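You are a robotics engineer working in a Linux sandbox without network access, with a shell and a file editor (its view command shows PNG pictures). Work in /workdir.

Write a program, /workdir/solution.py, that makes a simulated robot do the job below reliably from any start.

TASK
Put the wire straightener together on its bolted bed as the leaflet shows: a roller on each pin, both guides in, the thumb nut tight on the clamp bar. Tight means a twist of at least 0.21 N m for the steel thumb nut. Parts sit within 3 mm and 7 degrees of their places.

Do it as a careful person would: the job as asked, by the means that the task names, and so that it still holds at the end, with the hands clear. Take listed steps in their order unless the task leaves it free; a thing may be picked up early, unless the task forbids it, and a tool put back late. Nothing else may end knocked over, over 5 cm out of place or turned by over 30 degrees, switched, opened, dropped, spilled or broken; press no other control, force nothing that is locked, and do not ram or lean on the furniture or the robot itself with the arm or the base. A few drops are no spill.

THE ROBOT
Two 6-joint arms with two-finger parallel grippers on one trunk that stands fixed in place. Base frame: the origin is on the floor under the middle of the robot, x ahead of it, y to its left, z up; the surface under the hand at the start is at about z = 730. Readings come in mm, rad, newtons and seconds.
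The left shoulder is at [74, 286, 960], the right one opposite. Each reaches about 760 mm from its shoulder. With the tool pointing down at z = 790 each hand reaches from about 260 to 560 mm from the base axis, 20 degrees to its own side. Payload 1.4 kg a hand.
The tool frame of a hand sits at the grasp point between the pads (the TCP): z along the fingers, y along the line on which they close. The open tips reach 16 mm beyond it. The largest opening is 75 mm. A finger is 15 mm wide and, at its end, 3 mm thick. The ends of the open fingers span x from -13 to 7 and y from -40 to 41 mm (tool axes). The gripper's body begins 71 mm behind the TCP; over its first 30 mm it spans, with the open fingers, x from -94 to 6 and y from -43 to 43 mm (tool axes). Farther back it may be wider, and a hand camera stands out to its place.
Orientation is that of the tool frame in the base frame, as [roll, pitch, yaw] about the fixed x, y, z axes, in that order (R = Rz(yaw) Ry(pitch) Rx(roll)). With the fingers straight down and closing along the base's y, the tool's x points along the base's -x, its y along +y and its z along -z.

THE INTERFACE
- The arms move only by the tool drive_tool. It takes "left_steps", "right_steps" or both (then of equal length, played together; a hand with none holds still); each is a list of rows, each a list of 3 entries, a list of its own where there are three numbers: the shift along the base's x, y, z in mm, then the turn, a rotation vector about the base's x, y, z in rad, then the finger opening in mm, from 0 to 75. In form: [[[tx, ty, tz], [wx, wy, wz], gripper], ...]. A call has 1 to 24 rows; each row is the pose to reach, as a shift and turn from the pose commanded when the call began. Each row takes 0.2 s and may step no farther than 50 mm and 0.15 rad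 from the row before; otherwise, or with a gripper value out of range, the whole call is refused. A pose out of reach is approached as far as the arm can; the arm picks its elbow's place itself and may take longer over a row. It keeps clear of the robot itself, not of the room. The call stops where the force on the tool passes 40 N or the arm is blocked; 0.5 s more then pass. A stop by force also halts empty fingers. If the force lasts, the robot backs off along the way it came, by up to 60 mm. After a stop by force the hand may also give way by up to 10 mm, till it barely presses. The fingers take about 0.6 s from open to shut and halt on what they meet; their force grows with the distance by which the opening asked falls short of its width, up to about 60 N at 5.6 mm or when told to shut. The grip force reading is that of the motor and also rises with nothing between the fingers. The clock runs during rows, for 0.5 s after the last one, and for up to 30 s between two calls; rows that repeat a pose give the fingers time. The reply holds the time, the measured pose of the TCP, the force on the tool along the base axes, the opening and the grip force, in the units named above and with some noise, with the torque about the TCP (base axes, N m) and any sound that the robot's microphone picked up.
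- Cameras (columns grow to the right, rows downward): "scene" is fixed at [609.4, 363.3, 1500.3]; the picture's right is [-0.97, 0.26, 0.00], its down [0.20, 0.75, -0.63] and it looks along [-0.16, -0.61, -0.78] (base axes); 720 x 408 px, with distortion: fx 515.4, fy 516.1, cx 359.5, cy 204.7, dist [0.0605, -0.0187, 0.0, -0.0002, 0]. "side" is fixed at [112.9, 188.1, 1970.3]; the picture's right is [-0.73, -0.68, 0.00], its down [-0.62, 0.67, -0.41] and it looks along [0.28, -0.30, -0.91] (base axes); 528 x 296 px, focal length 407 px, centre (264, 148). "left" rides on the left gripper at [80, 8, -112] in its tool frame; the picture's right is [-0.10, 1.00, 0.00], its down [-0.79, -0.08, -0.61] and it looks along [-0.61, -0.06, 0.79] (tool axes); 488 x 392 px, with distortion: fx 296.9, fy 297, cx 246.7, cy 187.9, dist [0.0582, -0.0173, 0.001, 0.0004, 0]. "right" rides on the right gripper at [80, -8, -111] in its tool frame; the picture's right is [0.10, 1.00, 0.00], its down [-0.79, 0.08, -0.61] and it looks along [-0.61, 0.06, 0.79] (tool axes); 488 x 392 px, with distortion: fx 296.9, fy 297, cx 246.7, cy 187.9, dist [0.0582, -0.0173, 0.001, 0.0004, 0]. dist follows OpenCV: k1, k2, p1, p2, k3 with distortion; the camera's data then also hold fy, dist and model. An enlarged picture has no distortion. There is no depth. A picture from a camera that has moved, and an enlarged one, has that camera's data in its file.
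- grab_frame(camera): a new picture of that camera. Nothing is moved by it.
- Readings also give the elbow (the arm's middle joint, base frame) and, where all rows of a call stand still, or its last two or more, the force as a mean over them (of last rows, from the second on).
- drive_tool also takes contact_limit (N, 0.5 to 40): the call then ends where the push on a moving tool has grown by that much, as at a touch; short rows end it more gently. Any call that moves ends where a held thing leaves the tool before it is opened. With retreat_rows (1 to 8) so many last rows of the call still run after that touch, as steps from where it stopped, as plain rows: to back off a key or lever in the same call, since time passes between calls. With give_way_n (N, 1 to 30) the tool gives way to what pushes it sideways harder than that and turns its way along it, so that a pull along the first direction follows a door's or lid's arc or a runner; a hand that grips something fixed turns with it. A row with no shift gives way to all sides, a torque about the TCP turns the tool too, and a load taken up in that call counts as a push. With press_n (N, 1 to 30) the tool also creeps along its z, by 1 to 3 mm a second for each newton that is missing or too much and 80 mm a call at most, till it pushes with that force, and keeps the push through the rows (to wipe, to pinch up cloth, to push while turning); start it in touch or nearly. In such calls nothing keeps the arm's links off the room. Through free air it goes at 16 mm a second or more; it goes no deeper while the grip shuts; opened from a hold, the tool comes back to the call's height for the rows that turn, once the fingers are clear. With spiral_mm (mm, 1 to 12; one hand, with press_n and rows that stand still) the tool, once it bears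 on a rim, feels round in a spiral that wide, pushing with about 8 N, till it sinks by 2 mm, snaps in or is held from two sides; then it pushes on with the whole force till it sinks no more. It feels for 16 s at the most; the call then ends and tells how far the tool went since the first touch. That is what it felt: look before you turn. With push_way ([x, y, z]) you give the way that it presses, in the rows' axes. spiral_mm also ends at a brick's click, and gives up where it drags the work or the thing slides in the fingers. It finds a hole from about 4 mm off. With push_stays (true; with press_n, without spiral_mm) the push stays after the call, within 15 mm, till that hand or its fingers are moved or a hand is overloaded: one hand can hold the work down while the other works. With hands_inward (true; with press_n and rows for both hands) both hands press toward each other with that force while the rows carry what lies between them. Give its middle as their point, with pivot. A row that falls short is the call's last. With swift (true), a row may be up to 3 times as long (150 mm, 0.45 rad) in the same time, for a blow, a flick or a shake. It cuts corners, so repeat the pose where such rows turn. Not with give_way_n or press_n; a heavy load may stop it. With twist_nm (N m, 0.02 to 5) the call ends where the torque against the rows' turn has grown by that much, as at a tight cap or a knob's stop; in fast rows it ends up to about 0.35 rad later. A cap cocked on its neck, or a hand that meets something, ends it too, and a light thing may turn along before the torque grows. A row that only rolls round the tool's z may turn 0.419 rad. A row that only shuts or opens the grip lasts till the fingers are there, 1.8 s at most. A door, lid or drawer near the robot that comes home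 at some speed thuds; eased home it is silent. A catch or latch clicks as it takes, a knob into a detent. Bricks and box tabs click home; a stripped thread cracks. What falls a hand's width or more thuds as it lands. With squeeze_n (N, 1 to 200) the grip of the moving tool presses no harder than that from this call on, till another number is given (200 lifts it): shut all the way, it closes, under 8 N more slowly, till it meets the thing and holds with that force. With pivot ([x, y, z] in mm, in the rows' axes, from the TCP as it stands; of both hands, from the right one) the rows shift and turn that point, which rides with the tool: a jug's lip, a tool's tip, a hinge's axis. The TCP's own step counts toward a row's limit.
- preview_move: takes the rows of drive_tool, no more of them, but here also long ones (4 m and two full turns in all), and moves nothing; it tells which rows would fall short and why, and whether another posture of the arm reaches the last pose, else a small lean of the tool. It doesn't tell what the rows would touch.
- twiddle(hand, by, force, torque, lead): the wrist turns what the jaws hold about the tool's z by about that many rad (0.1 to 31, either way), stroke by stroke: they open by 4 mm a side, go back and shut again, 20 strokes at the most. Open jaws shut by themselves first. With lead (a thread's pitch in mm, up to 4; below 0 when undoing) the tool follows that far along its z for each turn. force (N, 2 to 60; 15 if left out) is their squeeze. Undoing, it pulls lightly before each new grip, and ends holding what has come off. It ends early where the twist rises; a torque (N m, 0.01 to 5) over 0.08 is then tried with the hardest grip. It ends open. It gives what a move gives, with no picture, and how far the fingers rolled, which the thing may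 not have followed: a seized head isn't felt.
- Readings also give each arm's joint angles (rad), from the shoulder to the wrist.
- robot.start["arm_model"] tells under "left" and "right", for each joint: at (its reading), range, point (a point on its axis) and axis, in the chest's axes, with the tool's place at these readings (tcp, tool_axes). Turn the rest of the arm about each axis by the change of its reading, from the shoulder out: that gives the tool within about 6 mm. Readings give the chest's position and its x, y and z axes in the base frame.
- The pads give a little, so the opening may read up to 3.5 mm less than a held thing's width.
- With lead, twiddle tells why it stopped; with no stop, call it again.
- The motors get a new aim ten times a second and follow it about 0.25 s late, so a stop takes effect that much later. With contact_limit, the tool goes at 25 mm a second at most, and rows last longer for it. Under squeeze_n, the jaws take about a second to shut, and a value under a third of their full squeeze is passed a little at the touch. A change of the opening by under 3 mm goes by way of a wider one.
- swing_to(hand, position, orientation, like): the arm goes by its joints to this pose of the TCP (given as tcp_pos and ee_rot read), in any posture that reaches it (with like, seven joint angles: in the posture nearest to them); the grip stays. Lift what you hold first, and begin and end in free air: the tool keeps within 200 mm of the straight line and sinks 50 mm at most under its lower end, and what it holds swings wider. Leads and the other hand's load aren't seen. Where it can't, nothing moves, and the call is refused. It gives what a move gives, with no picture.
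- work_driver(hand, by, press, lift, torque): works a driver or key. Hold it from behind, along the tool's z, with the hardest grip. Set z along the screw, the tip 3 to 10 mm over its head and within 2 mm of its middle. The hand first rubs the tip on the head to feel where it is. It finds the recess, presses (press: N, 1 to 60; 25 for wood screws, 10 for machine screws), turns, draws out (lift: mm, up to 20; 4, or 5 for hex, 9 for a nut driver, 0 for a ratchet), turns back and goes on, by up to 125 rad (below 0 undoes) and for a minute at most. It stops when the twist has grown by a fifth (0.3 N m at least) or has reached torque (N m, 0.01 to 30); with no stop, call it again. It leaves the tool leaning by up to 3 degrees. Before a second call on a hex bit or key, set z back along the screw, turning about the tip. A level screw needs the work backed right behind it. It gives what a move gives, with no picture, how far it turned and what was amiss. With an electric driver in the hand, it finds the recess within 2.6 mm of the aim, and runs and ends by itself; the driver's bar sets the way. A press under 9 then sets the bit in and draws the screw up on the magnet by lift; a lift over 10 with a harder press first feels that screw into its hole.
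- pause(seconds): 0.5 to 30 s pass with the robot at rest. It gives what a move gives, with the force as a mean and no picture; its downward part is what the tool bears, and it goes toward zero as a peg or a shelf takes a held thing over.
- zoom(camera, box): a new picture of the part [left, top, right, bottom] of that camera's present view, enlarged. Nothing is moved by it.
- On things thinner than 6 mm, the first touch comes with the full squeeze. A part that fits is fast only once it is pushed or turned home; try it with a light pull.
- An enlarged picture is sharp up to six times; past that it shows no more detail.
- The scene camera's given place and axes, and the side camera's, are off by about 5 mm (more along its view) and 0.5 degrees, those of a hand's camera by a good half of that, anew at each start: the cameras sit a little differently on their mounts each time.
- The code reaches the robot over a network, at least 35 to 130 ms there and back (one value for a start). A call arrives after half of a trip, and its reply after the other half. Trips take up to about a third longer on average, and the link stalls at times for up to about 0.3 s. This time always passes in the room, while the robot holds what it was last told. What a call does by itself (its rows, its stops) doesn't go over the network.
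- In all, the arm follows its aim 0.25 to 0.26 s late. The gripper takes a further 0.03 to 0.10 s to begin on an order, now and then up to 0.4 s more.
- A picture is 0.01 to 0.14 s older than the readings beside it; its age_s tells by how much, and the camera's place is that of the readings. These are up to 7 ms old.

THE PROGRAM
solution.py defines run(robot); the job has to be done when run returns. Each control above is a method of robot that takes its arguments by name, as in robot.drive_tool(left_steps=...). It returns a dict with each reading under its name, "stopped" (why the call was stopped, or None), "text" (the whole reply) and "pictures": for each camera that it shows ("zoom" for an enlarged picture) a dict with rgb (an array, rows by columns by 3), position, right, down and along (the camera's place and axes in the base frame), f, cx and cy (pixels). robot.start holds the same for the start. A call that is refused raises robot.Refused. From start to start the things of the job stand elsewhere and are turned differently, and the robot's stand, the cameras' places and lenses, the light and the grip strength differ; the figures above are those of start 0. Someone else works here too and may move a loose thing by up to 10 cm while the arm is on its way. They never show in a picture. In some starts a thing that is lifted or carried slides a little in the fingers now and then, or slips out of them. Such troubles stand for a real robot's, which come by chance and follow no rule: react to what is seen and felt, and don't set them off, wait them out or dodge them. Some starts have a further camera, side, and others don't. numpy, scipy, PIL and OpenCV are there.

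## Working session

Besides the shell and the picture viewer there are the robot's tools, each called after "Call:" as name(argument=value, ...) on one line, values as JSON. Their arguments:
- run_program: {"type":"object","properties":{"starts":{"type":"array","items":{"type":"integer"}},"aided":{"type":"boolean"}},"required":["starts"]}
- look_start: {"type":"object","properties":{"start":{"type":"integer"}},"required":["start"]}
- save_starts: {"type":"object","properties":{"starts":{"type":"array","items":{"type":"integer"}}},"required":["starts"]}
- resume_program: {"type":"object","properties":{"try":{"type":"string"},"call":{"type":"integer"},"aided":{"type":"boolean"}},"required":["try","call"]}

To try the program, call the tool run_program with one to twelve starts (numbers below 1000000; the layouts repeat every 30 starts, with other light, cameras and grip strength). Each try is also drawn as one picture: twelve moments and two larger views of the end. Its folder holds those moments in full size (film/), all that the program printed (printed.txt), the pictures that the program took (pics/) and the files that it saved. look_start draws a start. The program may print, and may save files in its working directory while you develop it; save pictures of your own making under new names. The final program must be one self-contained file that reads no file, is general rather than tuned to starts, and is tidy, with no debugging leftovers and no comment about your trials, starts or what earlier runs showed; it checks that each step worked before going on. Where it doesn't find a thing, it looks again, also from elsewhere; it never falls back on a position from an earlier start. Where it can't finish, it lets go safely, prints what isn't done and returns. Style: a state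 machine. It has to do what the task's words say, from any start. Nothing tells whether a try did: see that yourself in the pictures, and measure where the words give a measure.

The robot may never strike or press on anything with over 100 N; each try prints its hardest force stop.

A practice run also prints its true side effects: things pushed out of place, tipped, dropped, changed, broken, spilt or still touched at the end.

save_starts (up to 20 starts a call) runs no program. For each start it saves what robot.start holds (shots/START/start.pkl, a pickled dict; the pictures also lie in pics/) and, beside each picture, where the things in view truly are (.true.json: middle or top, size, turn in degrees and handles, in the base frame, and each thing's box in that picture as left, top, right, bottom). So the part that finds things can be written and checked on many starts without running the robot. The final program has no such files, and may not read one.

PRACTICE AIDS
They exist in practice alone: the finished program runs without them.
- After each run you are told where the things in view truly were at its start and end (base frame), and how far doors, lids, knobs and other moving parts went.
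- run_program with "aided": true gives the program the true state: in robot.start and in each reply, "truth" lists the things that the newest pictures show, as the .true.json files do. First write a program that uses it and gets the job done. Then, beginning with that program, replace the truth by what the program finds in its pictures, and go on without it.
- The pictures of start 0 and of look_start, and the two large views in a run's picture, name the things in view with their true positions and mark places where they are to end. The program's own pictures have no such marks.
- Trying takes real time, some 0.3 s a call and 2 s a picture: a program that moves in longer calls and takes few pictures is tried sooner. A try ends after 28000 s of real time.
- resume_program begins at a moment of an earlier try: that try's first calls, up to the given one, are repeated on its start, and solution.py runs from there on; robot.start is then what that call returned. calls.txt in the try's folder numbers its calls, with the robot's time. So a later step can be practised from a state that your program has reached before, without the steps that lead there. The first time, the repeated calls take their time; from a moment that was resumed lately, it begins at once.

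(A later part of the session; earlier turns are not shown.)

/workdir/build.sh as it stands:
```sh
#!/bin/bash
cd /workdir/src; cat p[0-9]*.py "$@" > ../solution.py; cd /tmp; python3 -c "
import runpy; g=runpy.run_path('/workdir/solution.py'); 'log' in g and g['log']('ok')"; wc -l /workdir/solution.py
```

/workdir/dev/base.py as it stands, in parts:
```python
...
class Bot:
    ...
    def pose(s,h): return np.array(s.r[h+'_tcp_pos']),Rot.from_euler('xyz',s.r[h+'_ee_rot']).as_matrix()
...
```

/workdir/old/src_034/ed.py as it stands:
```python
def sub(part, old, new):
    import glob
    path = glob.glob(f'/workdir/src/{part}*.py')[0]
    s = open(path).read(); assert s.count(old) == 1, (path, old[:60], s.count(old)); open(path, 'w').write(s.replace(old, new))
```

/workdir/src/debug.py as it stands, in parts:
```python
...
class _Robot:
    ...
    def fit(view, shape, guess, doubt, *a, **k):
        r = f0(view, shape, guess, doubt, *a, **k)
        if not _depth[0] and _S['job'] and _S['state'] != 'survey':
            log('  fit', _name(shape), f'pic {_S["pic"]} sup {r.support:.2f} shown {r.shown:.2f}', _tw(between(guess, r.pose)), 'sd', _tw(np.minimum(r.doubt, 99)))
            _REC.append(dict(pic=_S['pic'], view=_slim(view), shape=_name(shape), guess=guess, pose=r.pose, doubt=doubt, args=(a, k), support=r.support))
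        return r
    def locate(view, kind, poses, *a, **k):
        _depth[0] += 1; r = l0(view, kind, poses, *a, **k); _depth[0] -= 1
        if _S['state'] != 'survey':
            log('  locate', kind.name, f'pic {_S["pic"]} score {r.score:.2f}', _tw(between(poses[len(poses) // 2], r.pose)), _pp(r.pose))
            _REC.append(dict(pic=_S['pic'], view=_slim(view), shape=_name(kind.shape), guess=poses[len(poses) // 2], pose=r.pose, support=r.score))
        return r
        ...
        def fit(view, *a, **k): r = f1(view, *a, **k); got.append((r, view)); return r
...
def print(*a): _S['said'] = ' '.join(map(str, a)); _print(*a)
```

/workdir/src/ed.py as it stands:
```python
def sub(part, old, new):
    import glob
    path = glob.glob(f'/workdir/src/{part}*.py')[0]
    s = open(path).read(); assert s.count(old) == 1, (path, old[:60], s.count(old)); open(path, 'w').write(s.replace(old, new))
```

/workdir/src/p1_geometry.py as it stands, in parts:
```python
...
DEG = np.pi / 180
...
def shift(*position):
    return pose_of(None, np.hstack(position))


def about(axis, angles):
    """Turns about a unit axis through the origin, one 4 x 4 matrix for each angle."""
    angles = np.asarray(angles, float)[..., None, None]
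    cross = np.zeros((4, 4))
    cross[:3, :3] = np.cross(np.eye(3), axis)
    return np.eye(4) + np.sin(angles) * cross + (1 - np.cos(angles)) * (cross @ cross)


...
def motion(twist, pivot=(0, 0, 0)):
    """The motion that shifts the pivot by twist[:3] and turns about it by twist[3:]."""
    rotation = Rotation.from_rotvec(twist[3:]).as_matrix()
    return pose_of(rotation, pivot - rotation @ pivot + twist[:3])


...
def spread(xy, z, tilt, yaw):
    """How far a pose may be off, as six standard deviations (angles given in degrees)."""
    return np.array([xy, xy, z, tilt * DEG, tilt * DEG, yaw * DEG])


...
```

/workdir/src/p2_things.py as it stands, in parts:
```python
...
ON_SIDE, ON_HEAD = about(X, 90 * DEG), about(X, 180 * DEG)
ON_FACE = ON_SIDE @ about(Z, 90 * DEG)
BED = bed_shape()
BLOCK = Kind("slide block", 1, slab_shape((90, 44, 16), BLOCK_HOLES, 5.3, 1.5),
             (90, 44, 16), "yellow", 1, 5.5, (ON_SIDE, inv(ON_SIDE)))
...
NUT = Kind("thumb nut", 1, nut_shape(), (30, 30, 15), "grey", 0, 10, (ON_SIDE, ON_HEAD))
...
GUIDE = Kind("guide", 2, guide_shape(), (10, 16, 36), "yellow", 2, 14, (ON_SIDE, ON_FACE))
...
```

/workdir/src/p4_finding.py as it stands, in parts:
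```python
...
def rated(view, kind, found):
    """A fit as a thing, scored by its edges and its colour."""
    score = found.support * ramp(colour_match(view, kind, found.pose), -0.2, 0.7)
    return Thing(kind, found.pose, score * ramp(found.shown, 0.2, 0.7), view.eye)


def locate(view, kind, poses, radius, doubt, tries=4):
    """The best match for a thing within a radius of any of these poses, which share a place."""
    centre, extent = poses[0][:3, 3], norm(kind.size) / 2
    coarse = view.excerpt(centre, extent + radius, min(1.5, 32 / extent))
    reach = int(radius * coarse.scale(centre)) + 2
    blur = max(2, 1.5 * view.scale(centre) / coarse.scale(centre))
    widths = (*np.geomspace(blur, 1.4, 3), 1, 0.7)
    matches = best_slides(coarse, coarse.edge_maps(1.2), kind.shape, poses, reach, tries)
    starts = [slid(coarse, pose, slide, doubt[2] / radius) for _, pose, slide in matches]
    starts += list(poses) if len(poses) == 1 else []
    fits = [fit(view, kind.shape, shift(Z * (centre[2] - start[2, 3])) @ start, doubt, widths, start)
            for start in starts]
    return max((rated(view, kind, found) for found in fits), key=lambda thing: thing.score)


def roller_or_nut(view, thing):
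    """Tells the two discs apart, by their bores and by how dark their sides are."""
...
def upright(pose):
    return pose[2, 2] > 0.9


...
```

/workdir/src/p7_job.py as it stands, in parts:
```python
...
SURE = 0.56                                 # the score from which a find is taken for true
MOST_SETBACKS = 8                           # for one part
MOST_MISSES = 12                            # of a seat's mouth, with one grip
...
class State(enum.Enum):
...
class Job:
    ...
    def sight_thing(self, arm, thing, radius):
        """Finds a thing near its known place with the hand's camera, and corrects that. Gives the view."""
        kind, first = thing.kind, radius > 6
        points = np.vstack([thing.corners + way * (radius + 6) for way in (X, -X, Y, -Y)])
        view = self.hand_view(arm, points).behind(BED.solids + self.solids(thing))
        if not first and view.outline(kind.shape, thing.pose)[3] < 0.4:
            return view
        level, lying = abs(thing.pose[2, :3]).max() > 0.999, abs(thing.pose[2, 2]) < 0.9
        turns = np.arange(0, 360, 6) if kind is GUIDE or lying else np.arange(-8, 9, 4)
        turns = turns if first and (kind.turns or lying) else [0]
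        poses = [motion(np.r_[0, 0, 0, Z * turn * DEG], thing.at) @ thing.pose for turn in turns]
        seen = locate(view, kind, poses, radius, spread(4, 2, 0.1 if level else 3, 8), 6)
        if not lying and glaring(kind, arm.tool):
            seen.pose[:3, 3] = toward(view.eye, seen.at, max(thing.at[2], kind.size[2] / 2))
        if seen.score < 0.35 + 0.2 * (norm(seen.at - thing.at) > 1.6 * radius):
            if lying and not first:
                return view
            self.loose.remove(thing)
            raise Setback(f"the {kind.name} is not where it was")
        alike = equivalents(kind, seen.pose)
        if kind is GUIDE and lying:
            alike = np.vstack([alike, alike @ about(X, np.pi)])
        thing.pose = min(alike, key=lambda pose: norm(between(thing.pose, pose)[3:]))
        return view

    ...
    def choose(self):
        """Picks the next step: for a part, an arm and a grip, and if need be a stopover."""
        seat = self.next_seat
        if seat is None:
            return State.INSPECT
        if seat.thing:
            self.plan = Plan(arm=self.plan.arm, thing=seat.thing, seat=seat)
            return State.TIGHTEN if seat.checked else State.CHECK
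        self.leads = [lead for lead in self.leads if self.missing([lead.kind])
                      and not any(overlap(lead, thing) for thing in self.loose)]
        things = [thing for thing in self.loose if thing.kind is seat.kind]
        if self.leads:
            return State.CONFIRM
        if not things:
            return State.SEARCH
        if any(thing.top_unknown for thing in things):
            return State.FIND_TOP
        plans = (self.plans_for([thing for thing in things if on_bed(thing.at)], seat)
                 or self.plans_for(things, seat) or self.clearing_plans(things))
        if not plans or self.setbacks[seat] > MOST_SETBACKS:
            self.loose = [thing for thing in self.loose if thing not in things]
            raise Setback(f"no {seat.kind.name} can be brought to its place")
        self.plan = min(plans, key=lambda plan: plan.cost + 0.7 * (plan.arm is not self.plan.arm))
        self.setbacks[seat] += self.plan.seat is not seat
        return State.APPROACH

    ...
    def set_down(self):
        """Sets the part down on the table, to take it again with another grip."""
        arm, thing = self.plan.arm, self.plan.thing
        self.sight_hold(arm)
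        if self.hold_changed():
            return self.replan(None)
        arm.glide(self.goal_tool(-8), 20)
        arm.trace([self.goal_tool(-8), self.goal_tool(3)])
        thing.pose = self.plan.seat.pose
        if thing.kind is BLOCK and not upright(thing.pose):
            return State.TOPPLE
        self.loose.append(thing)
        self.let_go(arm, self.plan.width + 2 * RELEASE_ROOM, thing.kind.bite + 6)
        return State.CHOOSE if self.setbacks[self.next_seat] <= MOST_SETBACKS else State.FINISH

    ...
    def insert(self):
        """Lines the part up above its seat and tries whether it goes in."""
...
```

```bash
cd /workdir && python3 - <<'E'
import sys; sys.path.insert(0,'src')
from ed import sub
sub('p4', '''    return max((rated(view, kind, found) for found in fits), key=lambda thing: thing.score)


def roller_or_nut''', '''    best = max((rated(view, kind, found) for found in fits), key=lambda thing: thing.score)
    if kind is NUT and len(poses) > 1 and abs(best.pose[2, 2]) < 0.9:
        other = rated(view, kind, fit(view, kind.shape, best.pose @ HUB_ACROSS, doubt, widths[2:]))
        return other if other.score > best.score + 0.05 else best
    return best


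def roller_or_nut''')
sub('p2', '''ON_FACE = ON_SIDE @ about(Z, 90 * DEG)
''', '''ON_FACE = ON_SIDE @ about(Z, 90 * DEG)
HUB_ACROSS = shift(0, 0, 5) @ ON_HEAD   # leaves the nut's disc in place, with the hub on its other side
''')
sub('p7', '''        turns = np.arange(0, 360, 6) if kind is GUIDE or lying else np.arange(-8, 9, 4)
        turns = turns if first and (kind.turns or lying) else [0]
        poses = [motion(np.r_[0, 0, 0, Z * turn * DEG], thing.at) @ thing.pose for turn in turns]
        seen = locate(view, kind, poses, radius, spread(4, 2, 0.1 if level else 3, 8), 6)
''', '''
        def turned_by(turns):
            poses = [motion(np.r_[0, 0, 0, Z * turn * DEG], thing.at) @ thing.pose for turn in turns]
            return locate(view, kind, poses, radius, spread(4, 2, 0.1 if level else 3, 8), 6)

        seen = turned_by(range(-8, 9, 4) if first and (kind.turns or lying) else [0])
        if first and (kind is GUIDE or lying):
            other = turned_by(range(15, 350, 6))
            seen = other if other.score > seen.score + 0.08 * lying else seen
''')
sub('p7', '''        self.setbacks[seat] += self.plan.seat is not seat
        return State.APPROACH''', '''        return State.APPROACH''')
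sub('p7', '''        thing.pose = self.plan.seat.pose
        if thing.kind is BLOCK and not upright(thing.pose):''', '''        thing.pose = self.plan.seat.pose
        self.setbacks[self.next_seat] += 1
        if thing.kind is BLOCK and not upright(thing.pose):''')
sub('p7', "MOST_SETBACKS = 8                           # for one part", "MOST_SETBACKS = 14                          # for one part; a stopover counts as one")
E
sed -i 's/globals().get(.CAP., 1700)/globals().get("CAP", 2200)/' src/debug.py; ./build.sh debug.py
```

```text
2713 /workdir/solution.py
```

Call:
run_program(starts=[49,31,46], aided=true)

```text
start 49: the program ran to its end; ended at 1098 s after 687 calls; force stops 0; side effects: none; picture: runs/035_start49/film.png
truly, at the start (base frame, mm): slide block middle [294.0, 131.0, 738.0], turned 104.0 degrees; axle pin middle [288.0, -179.0, 763.0], turned -97.0 degrees; grooved roller middle [311.0, -358.0, 737.0], turned -59.0 degrees; axle pin middle [326.0, -184.0, 763.0], turned -97.0 degrees; grooved roller middle [585.0, -166.0, 737.0], turned -39.0 degrees; axle pin middle [364.0, -189.0, 763.0], turned -97.0 degrees; grooved roller middle [467.0, -320.0, 737.0], turned 75.0 degrees; axle pin middle [401.0, -194.0, 763.0], turned -97.0 degrees; grooved roller middle [219.0, -337.0, 737.0], turned 23.0 degrees; axle pin middle [439.0, -199.0, 763.0], turned -97.0 degrees; grooved roller middle [558.0, -316.0, 737.0], turned 116.0 degrees; wire guide middle [315.0, -127.0, 748.0], turned 126.0 degrees; wire guide middle [423.0, 121.0, 748.0], turned -55.0 degrees; clamp bar middle [299.0, 9.0, 736.0], turned -50.0 degrees; steel thumb nut middle [187.0, -264.0, 737.0], turned 109.0 degrees; pin rack middle [364.0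, -189.0, 743.0], turned -97.0 degrees
truly, at the end (base frame, mm): slide block middle [473.0, -21.0, 748.0], turned -90.0 degrees; axle pin middle [434.0, 32.0, 761.0], turned -131.0 degrees; grooved roller middle [434.0, -72.0, 763.0], turned 39.0 degrees; axle pin middle [434.0, -72.0, 761.0], turned -100.0 degrees; grooved roller middle [433.0, -20.0, 763.0], turned -29.0 degrees; axle pin middle [433.0, -20.0, 761.0], turned -81.0 degrees; grooved roller middle [464.0, 5.0, 763.0], turned 77.0 degrees; axle pin middle [464.0, -47.0, 761.0], turned -82.0 degrees; grooved roller middle [434.0, 32.0, 763.0], turned 161.0 degrees; axle pin middle [464.0, 5.0, 761.0], turned -70.0 degrees; grooved roller middle [464.0, -46.0, 763.0], turned 148.0 degrees; wire guide middle [449.0, -119.0, 758.0], turned 90.0 degrees; wire guide middle [448.0, 79.0, 758.0], turned -90.0 degrees; clamp bar middle [507.0, -20.0, 762.0], turned 90.0 degrees; steel thumb nut middle [508.0, -20.0, 775.0], turned -119.0 degrees; brown reel box inner wall middle [218.0, 530.0, 731.0], turned to -0.0 degrees (shut 90.0, open 0.0)
truly, parts that move: brown reel box inner wall turns from 90 (shut) to 0 (open) degrees: -0 at the start, -0 to -0 on the way, -0 at the end; brown reel box front wall turns from 90 (shut) to 0 (open) degrees: -0 at the start, -0 to -0 on the way, -0 at the end
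Setback in GRASP: stopped in row 6 (left hand): the held thing left the tool; the commanded pose is now the measured one
Setback in CARRY: the roller slipped out

start 31: the program ran to its end; ended at 922 s after 595 calls; force stops 0; side effects: none; picture: runs/035_start31/film.png
truly, at the start (base frame, mm): slide block middle [475.0, 188.0, 738.0], turned -25.0 degrees; axle pin middle [321.0, -178.0, 763.0], turned -94.0 degrees; grooved roller middle [332.0, -396.0, 737.0], turned -77.0 degrees; axle pin middle [359.0, -181.0, 763.0], turned -94.0 degrees; grooved roller middle [225.0, -59.0, 737.0], turned 154.0 degrees; axle pin middle [397.0, -184.0, 763.0], turned -94.0 degrees; grooved roller middle [580.0, -390.0, 737.0], turned 23.0 degrees; axle pin middle [434.0, -186.0, 763.0], turned -94.0 degrees; grooved roller middle [452.0, -342.0, 737.0], turned 112.0 degrees; axle pin middle [472.0, -189.0, 763.0], turned -94.0 degrees; grooved roller middle [354.0, -258.0, 737.0], turned 135.0 degrees; wire guide middle [545.0, -327.0, 748.0], turned 50.0 degrees; wire guide middle [351.0, 116.0, 748.0], turned -140.0 degrees; clamp bar middle [572.0, -20.0, 736.0], turned 113.0 degrees; steel thumb nut middle [556.0, -193.0, 737.0], turned 117.0 degrees; pin rack middle [397.0, -184.0, 743.0], turned -94.0 degrees
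truly, at the end (base frame, mm): slide block middle [472.0, -20.0, 748.0], turned -90.0 degrees; axle pin middle [434.0, 32.0, 761.0], turned -108.0 degrees; grooved roller middle [434.0, -73.0, 763.0], turned -35.0 degrees; axle pin middle [434.0, -72.0, 761.0], turned -80.0 degrees; grooved roller middle [434.0, 32.0, 763.0], turned -119.0 degrees; axle pin middle [434.0, -20.0, 761.0], turned -83.0 degrees; grooved roller middle [434.0, -20.0, 763.0], turned 40.0 degrees; axle pin middle [464.0, -46.0, 761.0], turned -79.0 degrees; grooved roller middle [464.0, 5.0, 763.0], turned 132.0 degrees; axle pin middle [463.0, 6.0, 761.0], turned -57.0 degrees; grooved roller middle [464.0, -46.0, 763.0], turned 155.0 degrees; wire guide middle [448.0, -119.0, 758.0], turned 90.0 degrees; wire guide middle [449.0, 79.0, 758.0], turned -89.0 degrees; clamp bar middle [509.0, -20.0, 762.0], turned 90.0 degrees; steel thumb nut middle [508.0, -20.0, 775.0], turned 177.0 degrees; brown reel box inner wall middle [218.0, 530.0, 731.0], turned to -0.0 degrees (shut 90.0, open 0.0)
truly, parts that move: brown reel box inner wall turns from 90 (shut) to 0 (open) degrees: -0 at the start, -0 to -0 on the way, -0 at the end; brown reel box front wall turns from 90 (shut) to 0 (open) degrees: -0 at the start, -0 to -0 on the way, -0 at the end

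start 46: the program ran to its end; ended at 1130 s after 728 calls; force stops 0; side effects: none; picture: runs/035_start46/film.png
truly, at the start (base frame, mm): slide block middle [531.0, 120.0, 738.0], turned 123.0 degrees; axle pin middle [413.0, -253.0, 763.0], turned -93.0 degrees; grooved roller middle [287.0, -56.0, 737.0], turned 137.0 degrees; axle pin middle [451.0, -255.0, 763.0], turned -93.0 degrees; grooved roller middle [537.0, -333.0, 737.0], turned 74.0 degrees; axle pin middle [489.0, -257.0, 763.0], turned -93.0 degrees; grooved roller middle [453.0, -10.0, 737.0], turned 142.0 degrees; axle pin middle [527.0, -258.0, 763.0], turned -93.0 degrees; grooved roller middle [637.0, -373.0, 737.0], turned 16.0 degrees; axle pin middle [565.0, -260.0, 763.0], turned -93.0 degrees; grooved roller middle [537.0, -424.0, 737.0], turned 72.0 degrees; wire guide middle [333.0, -366.0, 748.0], turned -144.0 degrees; wire guide middle [689.0, 33.0, 748.0], turned 35.0 degrees; clamp bar middle [436.0, -333.0, 736.0], turned -27.0 degrees; steel thumb nut middle [451.0, -127.0, 737.0], turned -137.0 degrees; pin rack middle [489.0, -257.0, 743.0], turned -93.0 degrees
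truly, at the end (base frame, mm): slide block middle [572.0, -71.0, 748.0], turned -90.0 degrees; axle pin middle [534.0, -122.0, 761.0], turned -80.0 degrees; grooved roller middle [534.0, -122.0, 763.0], turned 88.0 degrees; axle pin middle [534.0, -18.0, 761.0], turned -81.0 degrees; grooved roller middle [563.0, -97.0, 763.0], turned 82.0 degrees; axle pin middle [563.0, -44.0, 761.0], turned -60.0 degrees; grooved roller middle [534.0, -71.0, 763.0], turned 114.0 degrees; axle pin middle [534.0, -70.0, 761.0], turned -81.0 degrees; grooved roller middle [534.0, -18.0, 763.0], turned 36.0 degrees; axle pin middle [563.0, -97.0, 761.0], turned -71.0 degrees; grooved roller middle [563.0, -45.0, 763.0], turned 111.0 degrees; wire guide middle [548.0, -169.0, 758.0], turned -90.0 degrees; wire guide middle [549.0, 29.0, 758.0], turned 90.0 degrees; clamp bar middle [608.0, -70.0, 762.0], turned -92.0 degrees; steel thumb nut middle [608.0, -70.0, 775.0], turned -144.0 degrees; brown reel box inner wall middle [318.0, 480.0, 731.0], turned to -0.0 degrees (shut 90.0, open 0.0)
truly, parts that move: brown reel box inner wall turns from 90 (shut) to 0 (open) degrees: -0 at the start, -0 to -0 on the way, -0 at the end; brown reel box right front ear turns from 90 (shut) to 0 (open) degrees: -0 at the start, -0 to -0 on the way, -0 at the end; brown reel box right back ear turns from 90 (shut) to 0 (open) degrees: 0 at the start, 0 to 0 on the way, 0 at the end
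Setback in INSERT: the slide block's place is out of this hand's reach
Setback in GRASP: stopped in row 6 (right hand): the held thing left the tool; the commanded pose is now the measured one
```

```bash
cd /workdir && for r in 035_start49 035_start31 035_start46; do echo "== $r"; grep NUT runs/$r/log.txt | tail -4 | cut -c1-150; grep -c DEPTH runs/$r/log.txt; grep DEPTH runs/$r/log.txt | awk '{k=$4; t=$6; if (t>m[k]) m[k]=t} END {for (k in m) printf "%s:%d ", k, m[k]; print ""}'; grep -E "SETBACK|STOPOVER|CONFIRMED|TEXT" runs/$r/log.txt | cut -c1-200; done
```

```text
== 035_start49
 290  578.2   NUT 75..50 z 46.3 Mz 0.07 [0.1 -0.3 -0.1 | 0.1 0.0 0.1] gap 27.9 truth [36.2  1.3 46. ] yaw -51 tilt 0
 291  580.2   NUT 50..25 z 46.2 Mz 0.08 [0.3 0.2 0.0 | -0.0 -0.0 0.0] gap 27.9 truth [36.2  1.3 45. ] yaw -76 tilt 0
 292  582.2   NUT 25..0 z 46.1 Mz 0.30 [0.6 0.0 0.2 | 0.0 -0.1 1.4] gap 27.9 truth [36.2  1.3 45. ] yaw -99 tilt 0
 293  584.1   NUT 0..-25 z 46.0 Mz 0.87 [0.6 -0.2 -0.5 | -0.7 0.2 4.7] gap 28.4 truth [36.2  1.3 45. ] yaw -119 tilt 0
40
guide:0 nut:0 block:1 roller:1 pin:2 bar:0 
  43   85.0   SETBACK Setback in GRASP: stopped in row 6 (left hand): the held thing left the tool; the commanded pose is now the measured one truth [-170.4  134.4    8. ] yaw 92 tilt 0
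  59  121.1   CONFIRMED blo -169,134,6 0.76;truth [-170.4  134.4    8. ] yaw 92 tilt 0
 143  245.4   PLAN thumb nut right cost 7.2 width 29 pick (-276.5 -246.2 20.5 yaw 170 lean 25.0) place (-141.1 6.2 21.4 yaw -80 lean 25.0) STOPOVER
 544  913.2   SETBACK Setback in CARRY: the roller slipped out truth [-191.3 -361.7    7. ] yaw -60 tilt 0
 556  941.8   CONFIRMED rol -195,-365,6 0.76;truth [-191.3 -361.7    7. ] yaw -60 tilt 0
== 035_start31
 221  443.0   NUT 75..50 z 46.0 Mz 0.05 [-0.2 0.7 0.5 | -0.1 0.3 0.8] gap 28.2 truth [49.1 17.3 46. ] yaw -111 tilt 0
 222  444.9   NUT 50..25 z 45.9 Mz 0.06 [0.2 0.9 0.3 | -0.4 0.5 0.6] gap 28.2 truth [49.1 17.3 46. ] yaw -137 tilt 0
 223  447.0   NUT 25..0 z 45.8 Mz 0.15 [0.6 0.4 0.6 | -0.1 0.1 1.1] gap 28.2 truth [49.1 17.3 45. ] yaw -161 tilt 0
 224  449.0   NUT 0..-25 z 45.7 Mz 0.59 [0.5 0.3 0.3 | -0.9 0.1 3.4] gap 28.3 truth [49.1 17.3 45. ] yaw 177 tilt 0
35
guide:0 nut:0 block:0 roller:1 pin:2 bar:0 
== 035_start46
 331  616.6   NUT 40..-45 z 46.7 Mz 0.11 [-1.8 0.9 -2.2 | -0.4 0.2 1.4] gap 28.2 truth [ 34.8 -10.2  46. ] yaw -94 tilt 0
 335  625.3   NUT 40..19 z 46.4 Mz 0.09 [0.3 1.1 -0.1 | -0.1 -0.0 1.1] gap 28.7 truth [ 34.8 -10.2  45. ] yaw -114 tilt 0
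 336  627.3   NUT 19..-3 z 46.3 Mz 0.46 [0.6 1.2 0.4 | -0.2 -0.1 2.0] gap 28.7 truth [ 34.8 -10.2  45. ] yaw -135 tilt 0
 337  629.3   NUT -3..-24 z 46.3 Mz 0.58 [2.8 0.7 -0.2 | -1.2 -0.4 2.9] gap 28.8 truth [ 34.8 -10.2  45. ] yaw -144 tilt 0
38
guide:0 nut:1 block:0 roller:1 pin:2 bar:1 
  35   54.7   PLAN slide block left cost 13.0 width 44 pick (-38.0 189.8 27.5 yaw 123 lean 10.0) place (-169.9 180.1 27.5 yaw -150 lean 10.0) STOPOVER
  69  134.2   SETBACK Setback in INSERT: the slide block's place is out of this hand's reach truth [-10.2 -17.   39. ] yaw -90 tilt 2
  70  136.8   PLAN slide block right cost 16.5 width 45 pick (-173.7 179.8 28.9 yaw -151 lean 53.1) place (-227.8 143.1 25.7 yaw -75 lean 52.9) STOPOVER
 582  928.2   SETBACK Setback in GRASP: stopped in row 6 (right hand): the held thing left the tool; the commanded pose is now the measured one truth [-280.1    8.9    7. ] yaw 137 tilt 0
 598  970.8   CONFIRMED rol -277,22,8 0.73;truth [-280.1    8.9    7. ] yaw 137 tilt 0
```

```bash
cd /workdir && cp -r src old/src_035 && cat src/p[0-9]*.py > /tmp/final.py && awk 'length>100 {c++} length>105 {d++} END {print c, d}' /tmp/final.py; awk 'length>104 {print FILENAME":"FNR": "length": "$0}' src/p[0-9]*.py | cut -c1-200; python3 - <<'E'
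import ast,re,collections
s=open('/tmp/final.py').read(); t=ast.parse(s)
words=collections.Counter(re.findall(r'[A-Za-z_][A-Za-z_0-9]*', s))
names=set()
for n in ast.walk(t):
    if isinstance(n,(ast.FunctionDef,ast.ClassDef)): names.add(n.name)
    if isinstance(n,ast.Name) and isinstance(n.ctx,ast.Store): names.add(n.id)
    if isinstance(n,ast.Attribute) and isinstance(n.ctx,ast.Store): names.add(n.attr)
    if isinstance(n,ast.arg): names.add(n.arg)
print([n for n in names if words[n]<2])
# attributes only stored
loads=collections.Counter(n.attr for n in ast.walk(t) if isinstance(n,ast.Attribute) and isinstance(n.ctx,ast.Load))
print([n.attr for n in ast.walk(t) if isinstance(n,ast.Attribute) and isinstance(n.ctx,ast.Store) and not loads[n.attr]])
for f in ast.walk(t):
    if isinstance(f,ast.FunctionDef):
        st={n.id for n in ast.walk(f) if isinstance(n,ast.Name) and isinstance(n.ctx,ast.Store)}|{a.arg for a in f.args.args}
        ld={n.id for n in ast.walk(f) if isinstance(n,ast.Name) and isinstance(n.ctx,ast.Load)}
        u=st-ld-{'_','self'}
        if u: print(f.name,u)
E
python3 -m pyflakes /tmp/final.py 2>&1 | head
```

```text
58 19
src/p2_things.py:108: 106:         return [shift(0, 0, abs(turn[2, :3]) @ self.size / 2) @ turn for turn in (np.eye(4), *self.falls)]
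src/p4_finding.py:238: 108:         guesses = [(kind.rests[0], place * (1, 1, 0)) for place in places[~on_bed(places)][:kind.count + 3]]
src/p4_finding.py:240: 111:                     spread(5, 3, 8, 15) if spot[2] > 1 else spread(5, 0.7, 0.2, 15)) for rest, spot in guesses]
src/p4_finding.py:243: 105:     return [thing for thing in found if room.on_table(thing.at) and not (fallen and sunk(thing, solids))]
src/p4_finding.py:316: 109:     return base @ shift(points[steps.argmax() + 2, 0, 0] - STAND_FRONT, 0, 0) if steps.max() > 0.04 else base
src/p6_planning.py:96: 106:         cost += np.where(clear < 0, np.inf, solid.berth / 2 * np.exp(-np.maximum(clear, 0) / solid.berth))
src/p6_planning.py:174: 106:         yield width, tools, abs(skew) / DEG / (6 if width < 20 else 1) + (offset / 10) ** 2 + 15 * grazing
src/p6_planning.py:294: 105:                 later = [onward_costs(choice, rest).min() for choice in pick_choices(arms, stop, solids)]
src/p7_job.py:86: 106:             self.plan.arm.shunned += [pose @ self.plan.grip for pose in (self.plan.start, self.plan.goal)]
src/p7_job.py:151: 107:         """Finds a thing near its known place with the hand's camera, and corrects that. Gives the view."""
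src/p7_job.py:188: 105:         poses = [motion(np.r_[0, 0, 0, Y * turn * DEG], PINCH) @ self.hold for turn in range(-35, 36, 5)]
src/p7_job.py:192: 110:                    for _, pose, slide in best_slides(coarse, coarse.edge_maps(1.2), kind.shape, poses, 16, 3)]
src/p7_job.py:205: 105:         found = fit(view.behind(BED.solids + self.solids(host)), host.kind.shape, seat.host.place, doubt)
src/p7_job.py:215: 107:         """How deep the held part is in its seat. The readings can't tell, as the hand bends under load."""
src/p7_job.py:241: 108:         guesses = [shift(0, 0, up) @ place for up in np.arange(0, seat.at_depth(-2)[2, 3] - place[2, 3], 4)]
src/p7_job.py:346: 105:         """Plans anew for the part in the hand: to a seat, else to a stopover, else back where it was."""
src/p7_job.py:351: 106:             plan = stopover_plan(choices, self.arms, thing, self.free_seat(thing.kind), solids, self.room)
src/p7_job.py:379: 107:         base = true_base(scene, inv(shift(found.pose[:2, 3], TABLE_HEIGHT) @ about(Z, yaw_of(found.pose))))
src/p7_job.py:412: 106:         self.leads.sort(key=lambda lead: norm(lead.at - last) / 1000 + 0.1 * on_bed(lead.at) - lead.score)
src/p7_job.py:631: 109:             self.plan.goal = self.plan.goal @ about(Z, self.sweep(arm, self.plan.goal, self.plan.grip, 3)[1])
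src/p7_job.py:662: 107:             return motion(np.r_[0, 0, 0, axis * angle * DEG], foot + np.cross(axis, Z) * BLOCK.size[2] / 2)
src/p7_job.py:842: 108:         return arm.reply[arm.side + "_moment"][2] + np.cross(arm.tool[:3, 3] - pose[:3, 3], force)[2] / 1000
src/p7_job.py:849: 107:             grip = about(Z, np.arctan2(*(seat.mouth - arm.shoulder[:3, 3])[1::-1])) @ inv(seat.pose) @ tool
src/p7_job.py:851: 112:             found.append((high - low - 2 * abs(tilt) + 30 * DEG * (arm is self.plan.arm), arm, grip, low, high))
['approach', 'calibrate', 'finish', 'survey', 'topple', 'insert', '__post_init__', 'lower_bar', 'choose', 'inspect', 'recover', 'shove', 'confirm', 'set_down', 'find_top', 'carry', 'check', 'release', 'tighten', 'run']
[]
python3.13: No module named pyflakes
```

```bash
cd /workdir && awk 'length>100 && length<=104 {print FILENAME":"FNR": "$0}' src/p[0-9]*.py | sed 's/src\///; s/_[a-z]*\.py//' | cut -c1-200
```

```text
p2:117: HUB_ACROSS = shift(0, 0, 5) @ ON_HEAD   # leaves the nut's disc in place, with the hub on its other side
p2:168:     return np.min([solid.distance(mirrored) for solid in FINGER] + [HAND_BODY[0].distance(points)], 0)
p3:109:         lines = [sample(self.soft, across + step * along, cv2.INTER_CUBIC) for step in (-1.5, 0, 1.5)]
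p3:203:             found.append((scores[rows[i], columns[i]], pose, np.array([columns[i], rows[i]]) - reach))
p4:138:     fits = [fit(view, kind.shape, shift(Z * (centre[2] - start[2, 3])) @ start, doubt, widths, start)
p4:149:     roller, nut = (fit(view, kind.shape, thing.pose, spread(5, 1, 0.2, 5)) for kind in (ROLLER, NUT))
p4:265:     found = [in_both(views, kind, any_yaw(kind, *guess), spread(5, 0.5, 0.1, 15)) for guess in guesses]
p5:46:     bend = np.arccos(np.clip((span ** 2 - UPPER_ARM ** 2 - forearm ** 2) / (2 * UPPER_ARM * forearm),
p5:48:     rise = np.arctan2(up, out) + np.arctan2(forearm * np.sin(bend), UPPER_ARM + forearm * np.cos(bend))
p5:210:         """Drives through poses. Where the arm cannot go on, it goes a little way back as it came."""
p5:250:         self.follow([self.within_reach(tool) for tool in in_steps(poses, pace, turn, 2)], free=False)
p6:8: FINGER_SKIN = np.minimum(np.vstack([solid.skin(step) for solid, step in zip(FINGER, (5, 9, 14, 22))]),
p6:70:     """How far points in the tool frame may be off, which grows with their distance from the pads."""
p6:95:         clear[tight] = np.minimum(clear[tight], (hand_distance(peaks, opening) - leeway(peaks)).min(1))
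p6:116:     cramped = norm((tools @ CAMERA_TIP.T)[..., :2, :] - arm.shoulder[:2, 3:], axis=-2) < SHOULDER_ROOM
p6:119:             + 0.3 * links[..., 5] ** 2 + links[..., 4] ** 2 + 4 * np.exp(-np.maximum(apart, 0) / 15))
p6:287:         costs = least_strain(inward, rest, poses) + np.minimum(least_strain(onward, rest, poses), 60)
p6:340:             *[Seat(GUIDE, shift(place, 28) @ about(Z, 90 * DEG), RAIL_TOP, 14) for place in SOCKETS]]
p7:55:         self.doubtful = []              # what may be one even then, to be tried when nothing else is
p7:56:         self.unsearched = []            # the stretches of the table that the hands have yet to look at
p7:101:         return [kind for kind in kinds if sum(thing.kind is kind for thing in self.things) < kind.count]
p7:160:             poses = [motion(np.r_[0, 0, 0, Z * turn * DEG], thing.at) @ thing.pose for turn in turns]
p7:190:             poses += list(self.hold @ about(self.plan.thing.pose[2, :3], np.arange(-45, 46, 6) * DEG))
p7:287:         """Works out where each arm can wait, from straight ahead outward as far as the wall lets it."""
p7:324:         return arm.opening == 0 and min(self.plan.thing.kind.size) - 4 < arm.gap < self.plan.width + 2.5
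p7:366:         """Finds the bed with the scene camera, and with it the frame that all places are kept in."""
p7:432:         found = self.finds([self.scene], [BLOCK], fallen=True) + self.finds(tiles, PARTS, fallen=True)
p7:446:             there = [change[tile.silhouette(thing.corners) > 0] for tile, change in zip(tiles, changes)]
p7:459:         """What a view, or else an enlarged picture of the scene, shows in each of the rack's holes."""
p7:491:         """Looks at a lead from two sides, to see whether a missing part is there and how it lies."""
p7:657:         """Leans the slide block, which stands on its long side, so that it falls flat when let go."""
p7:713:         """Slides the block over the rim on which it stands, toward its slot. Gives its depth then."""
p7:803:         starts, ends = shift(downhill * (block.at @ downhill - 9)) @ tools, shift(downhill * 11) @ tools
p7:838:         turns = start + (end - start) * eased(rows_needed(np.r_[0, 0, 0, 0, 0, end - start], 1, 0.14))
```

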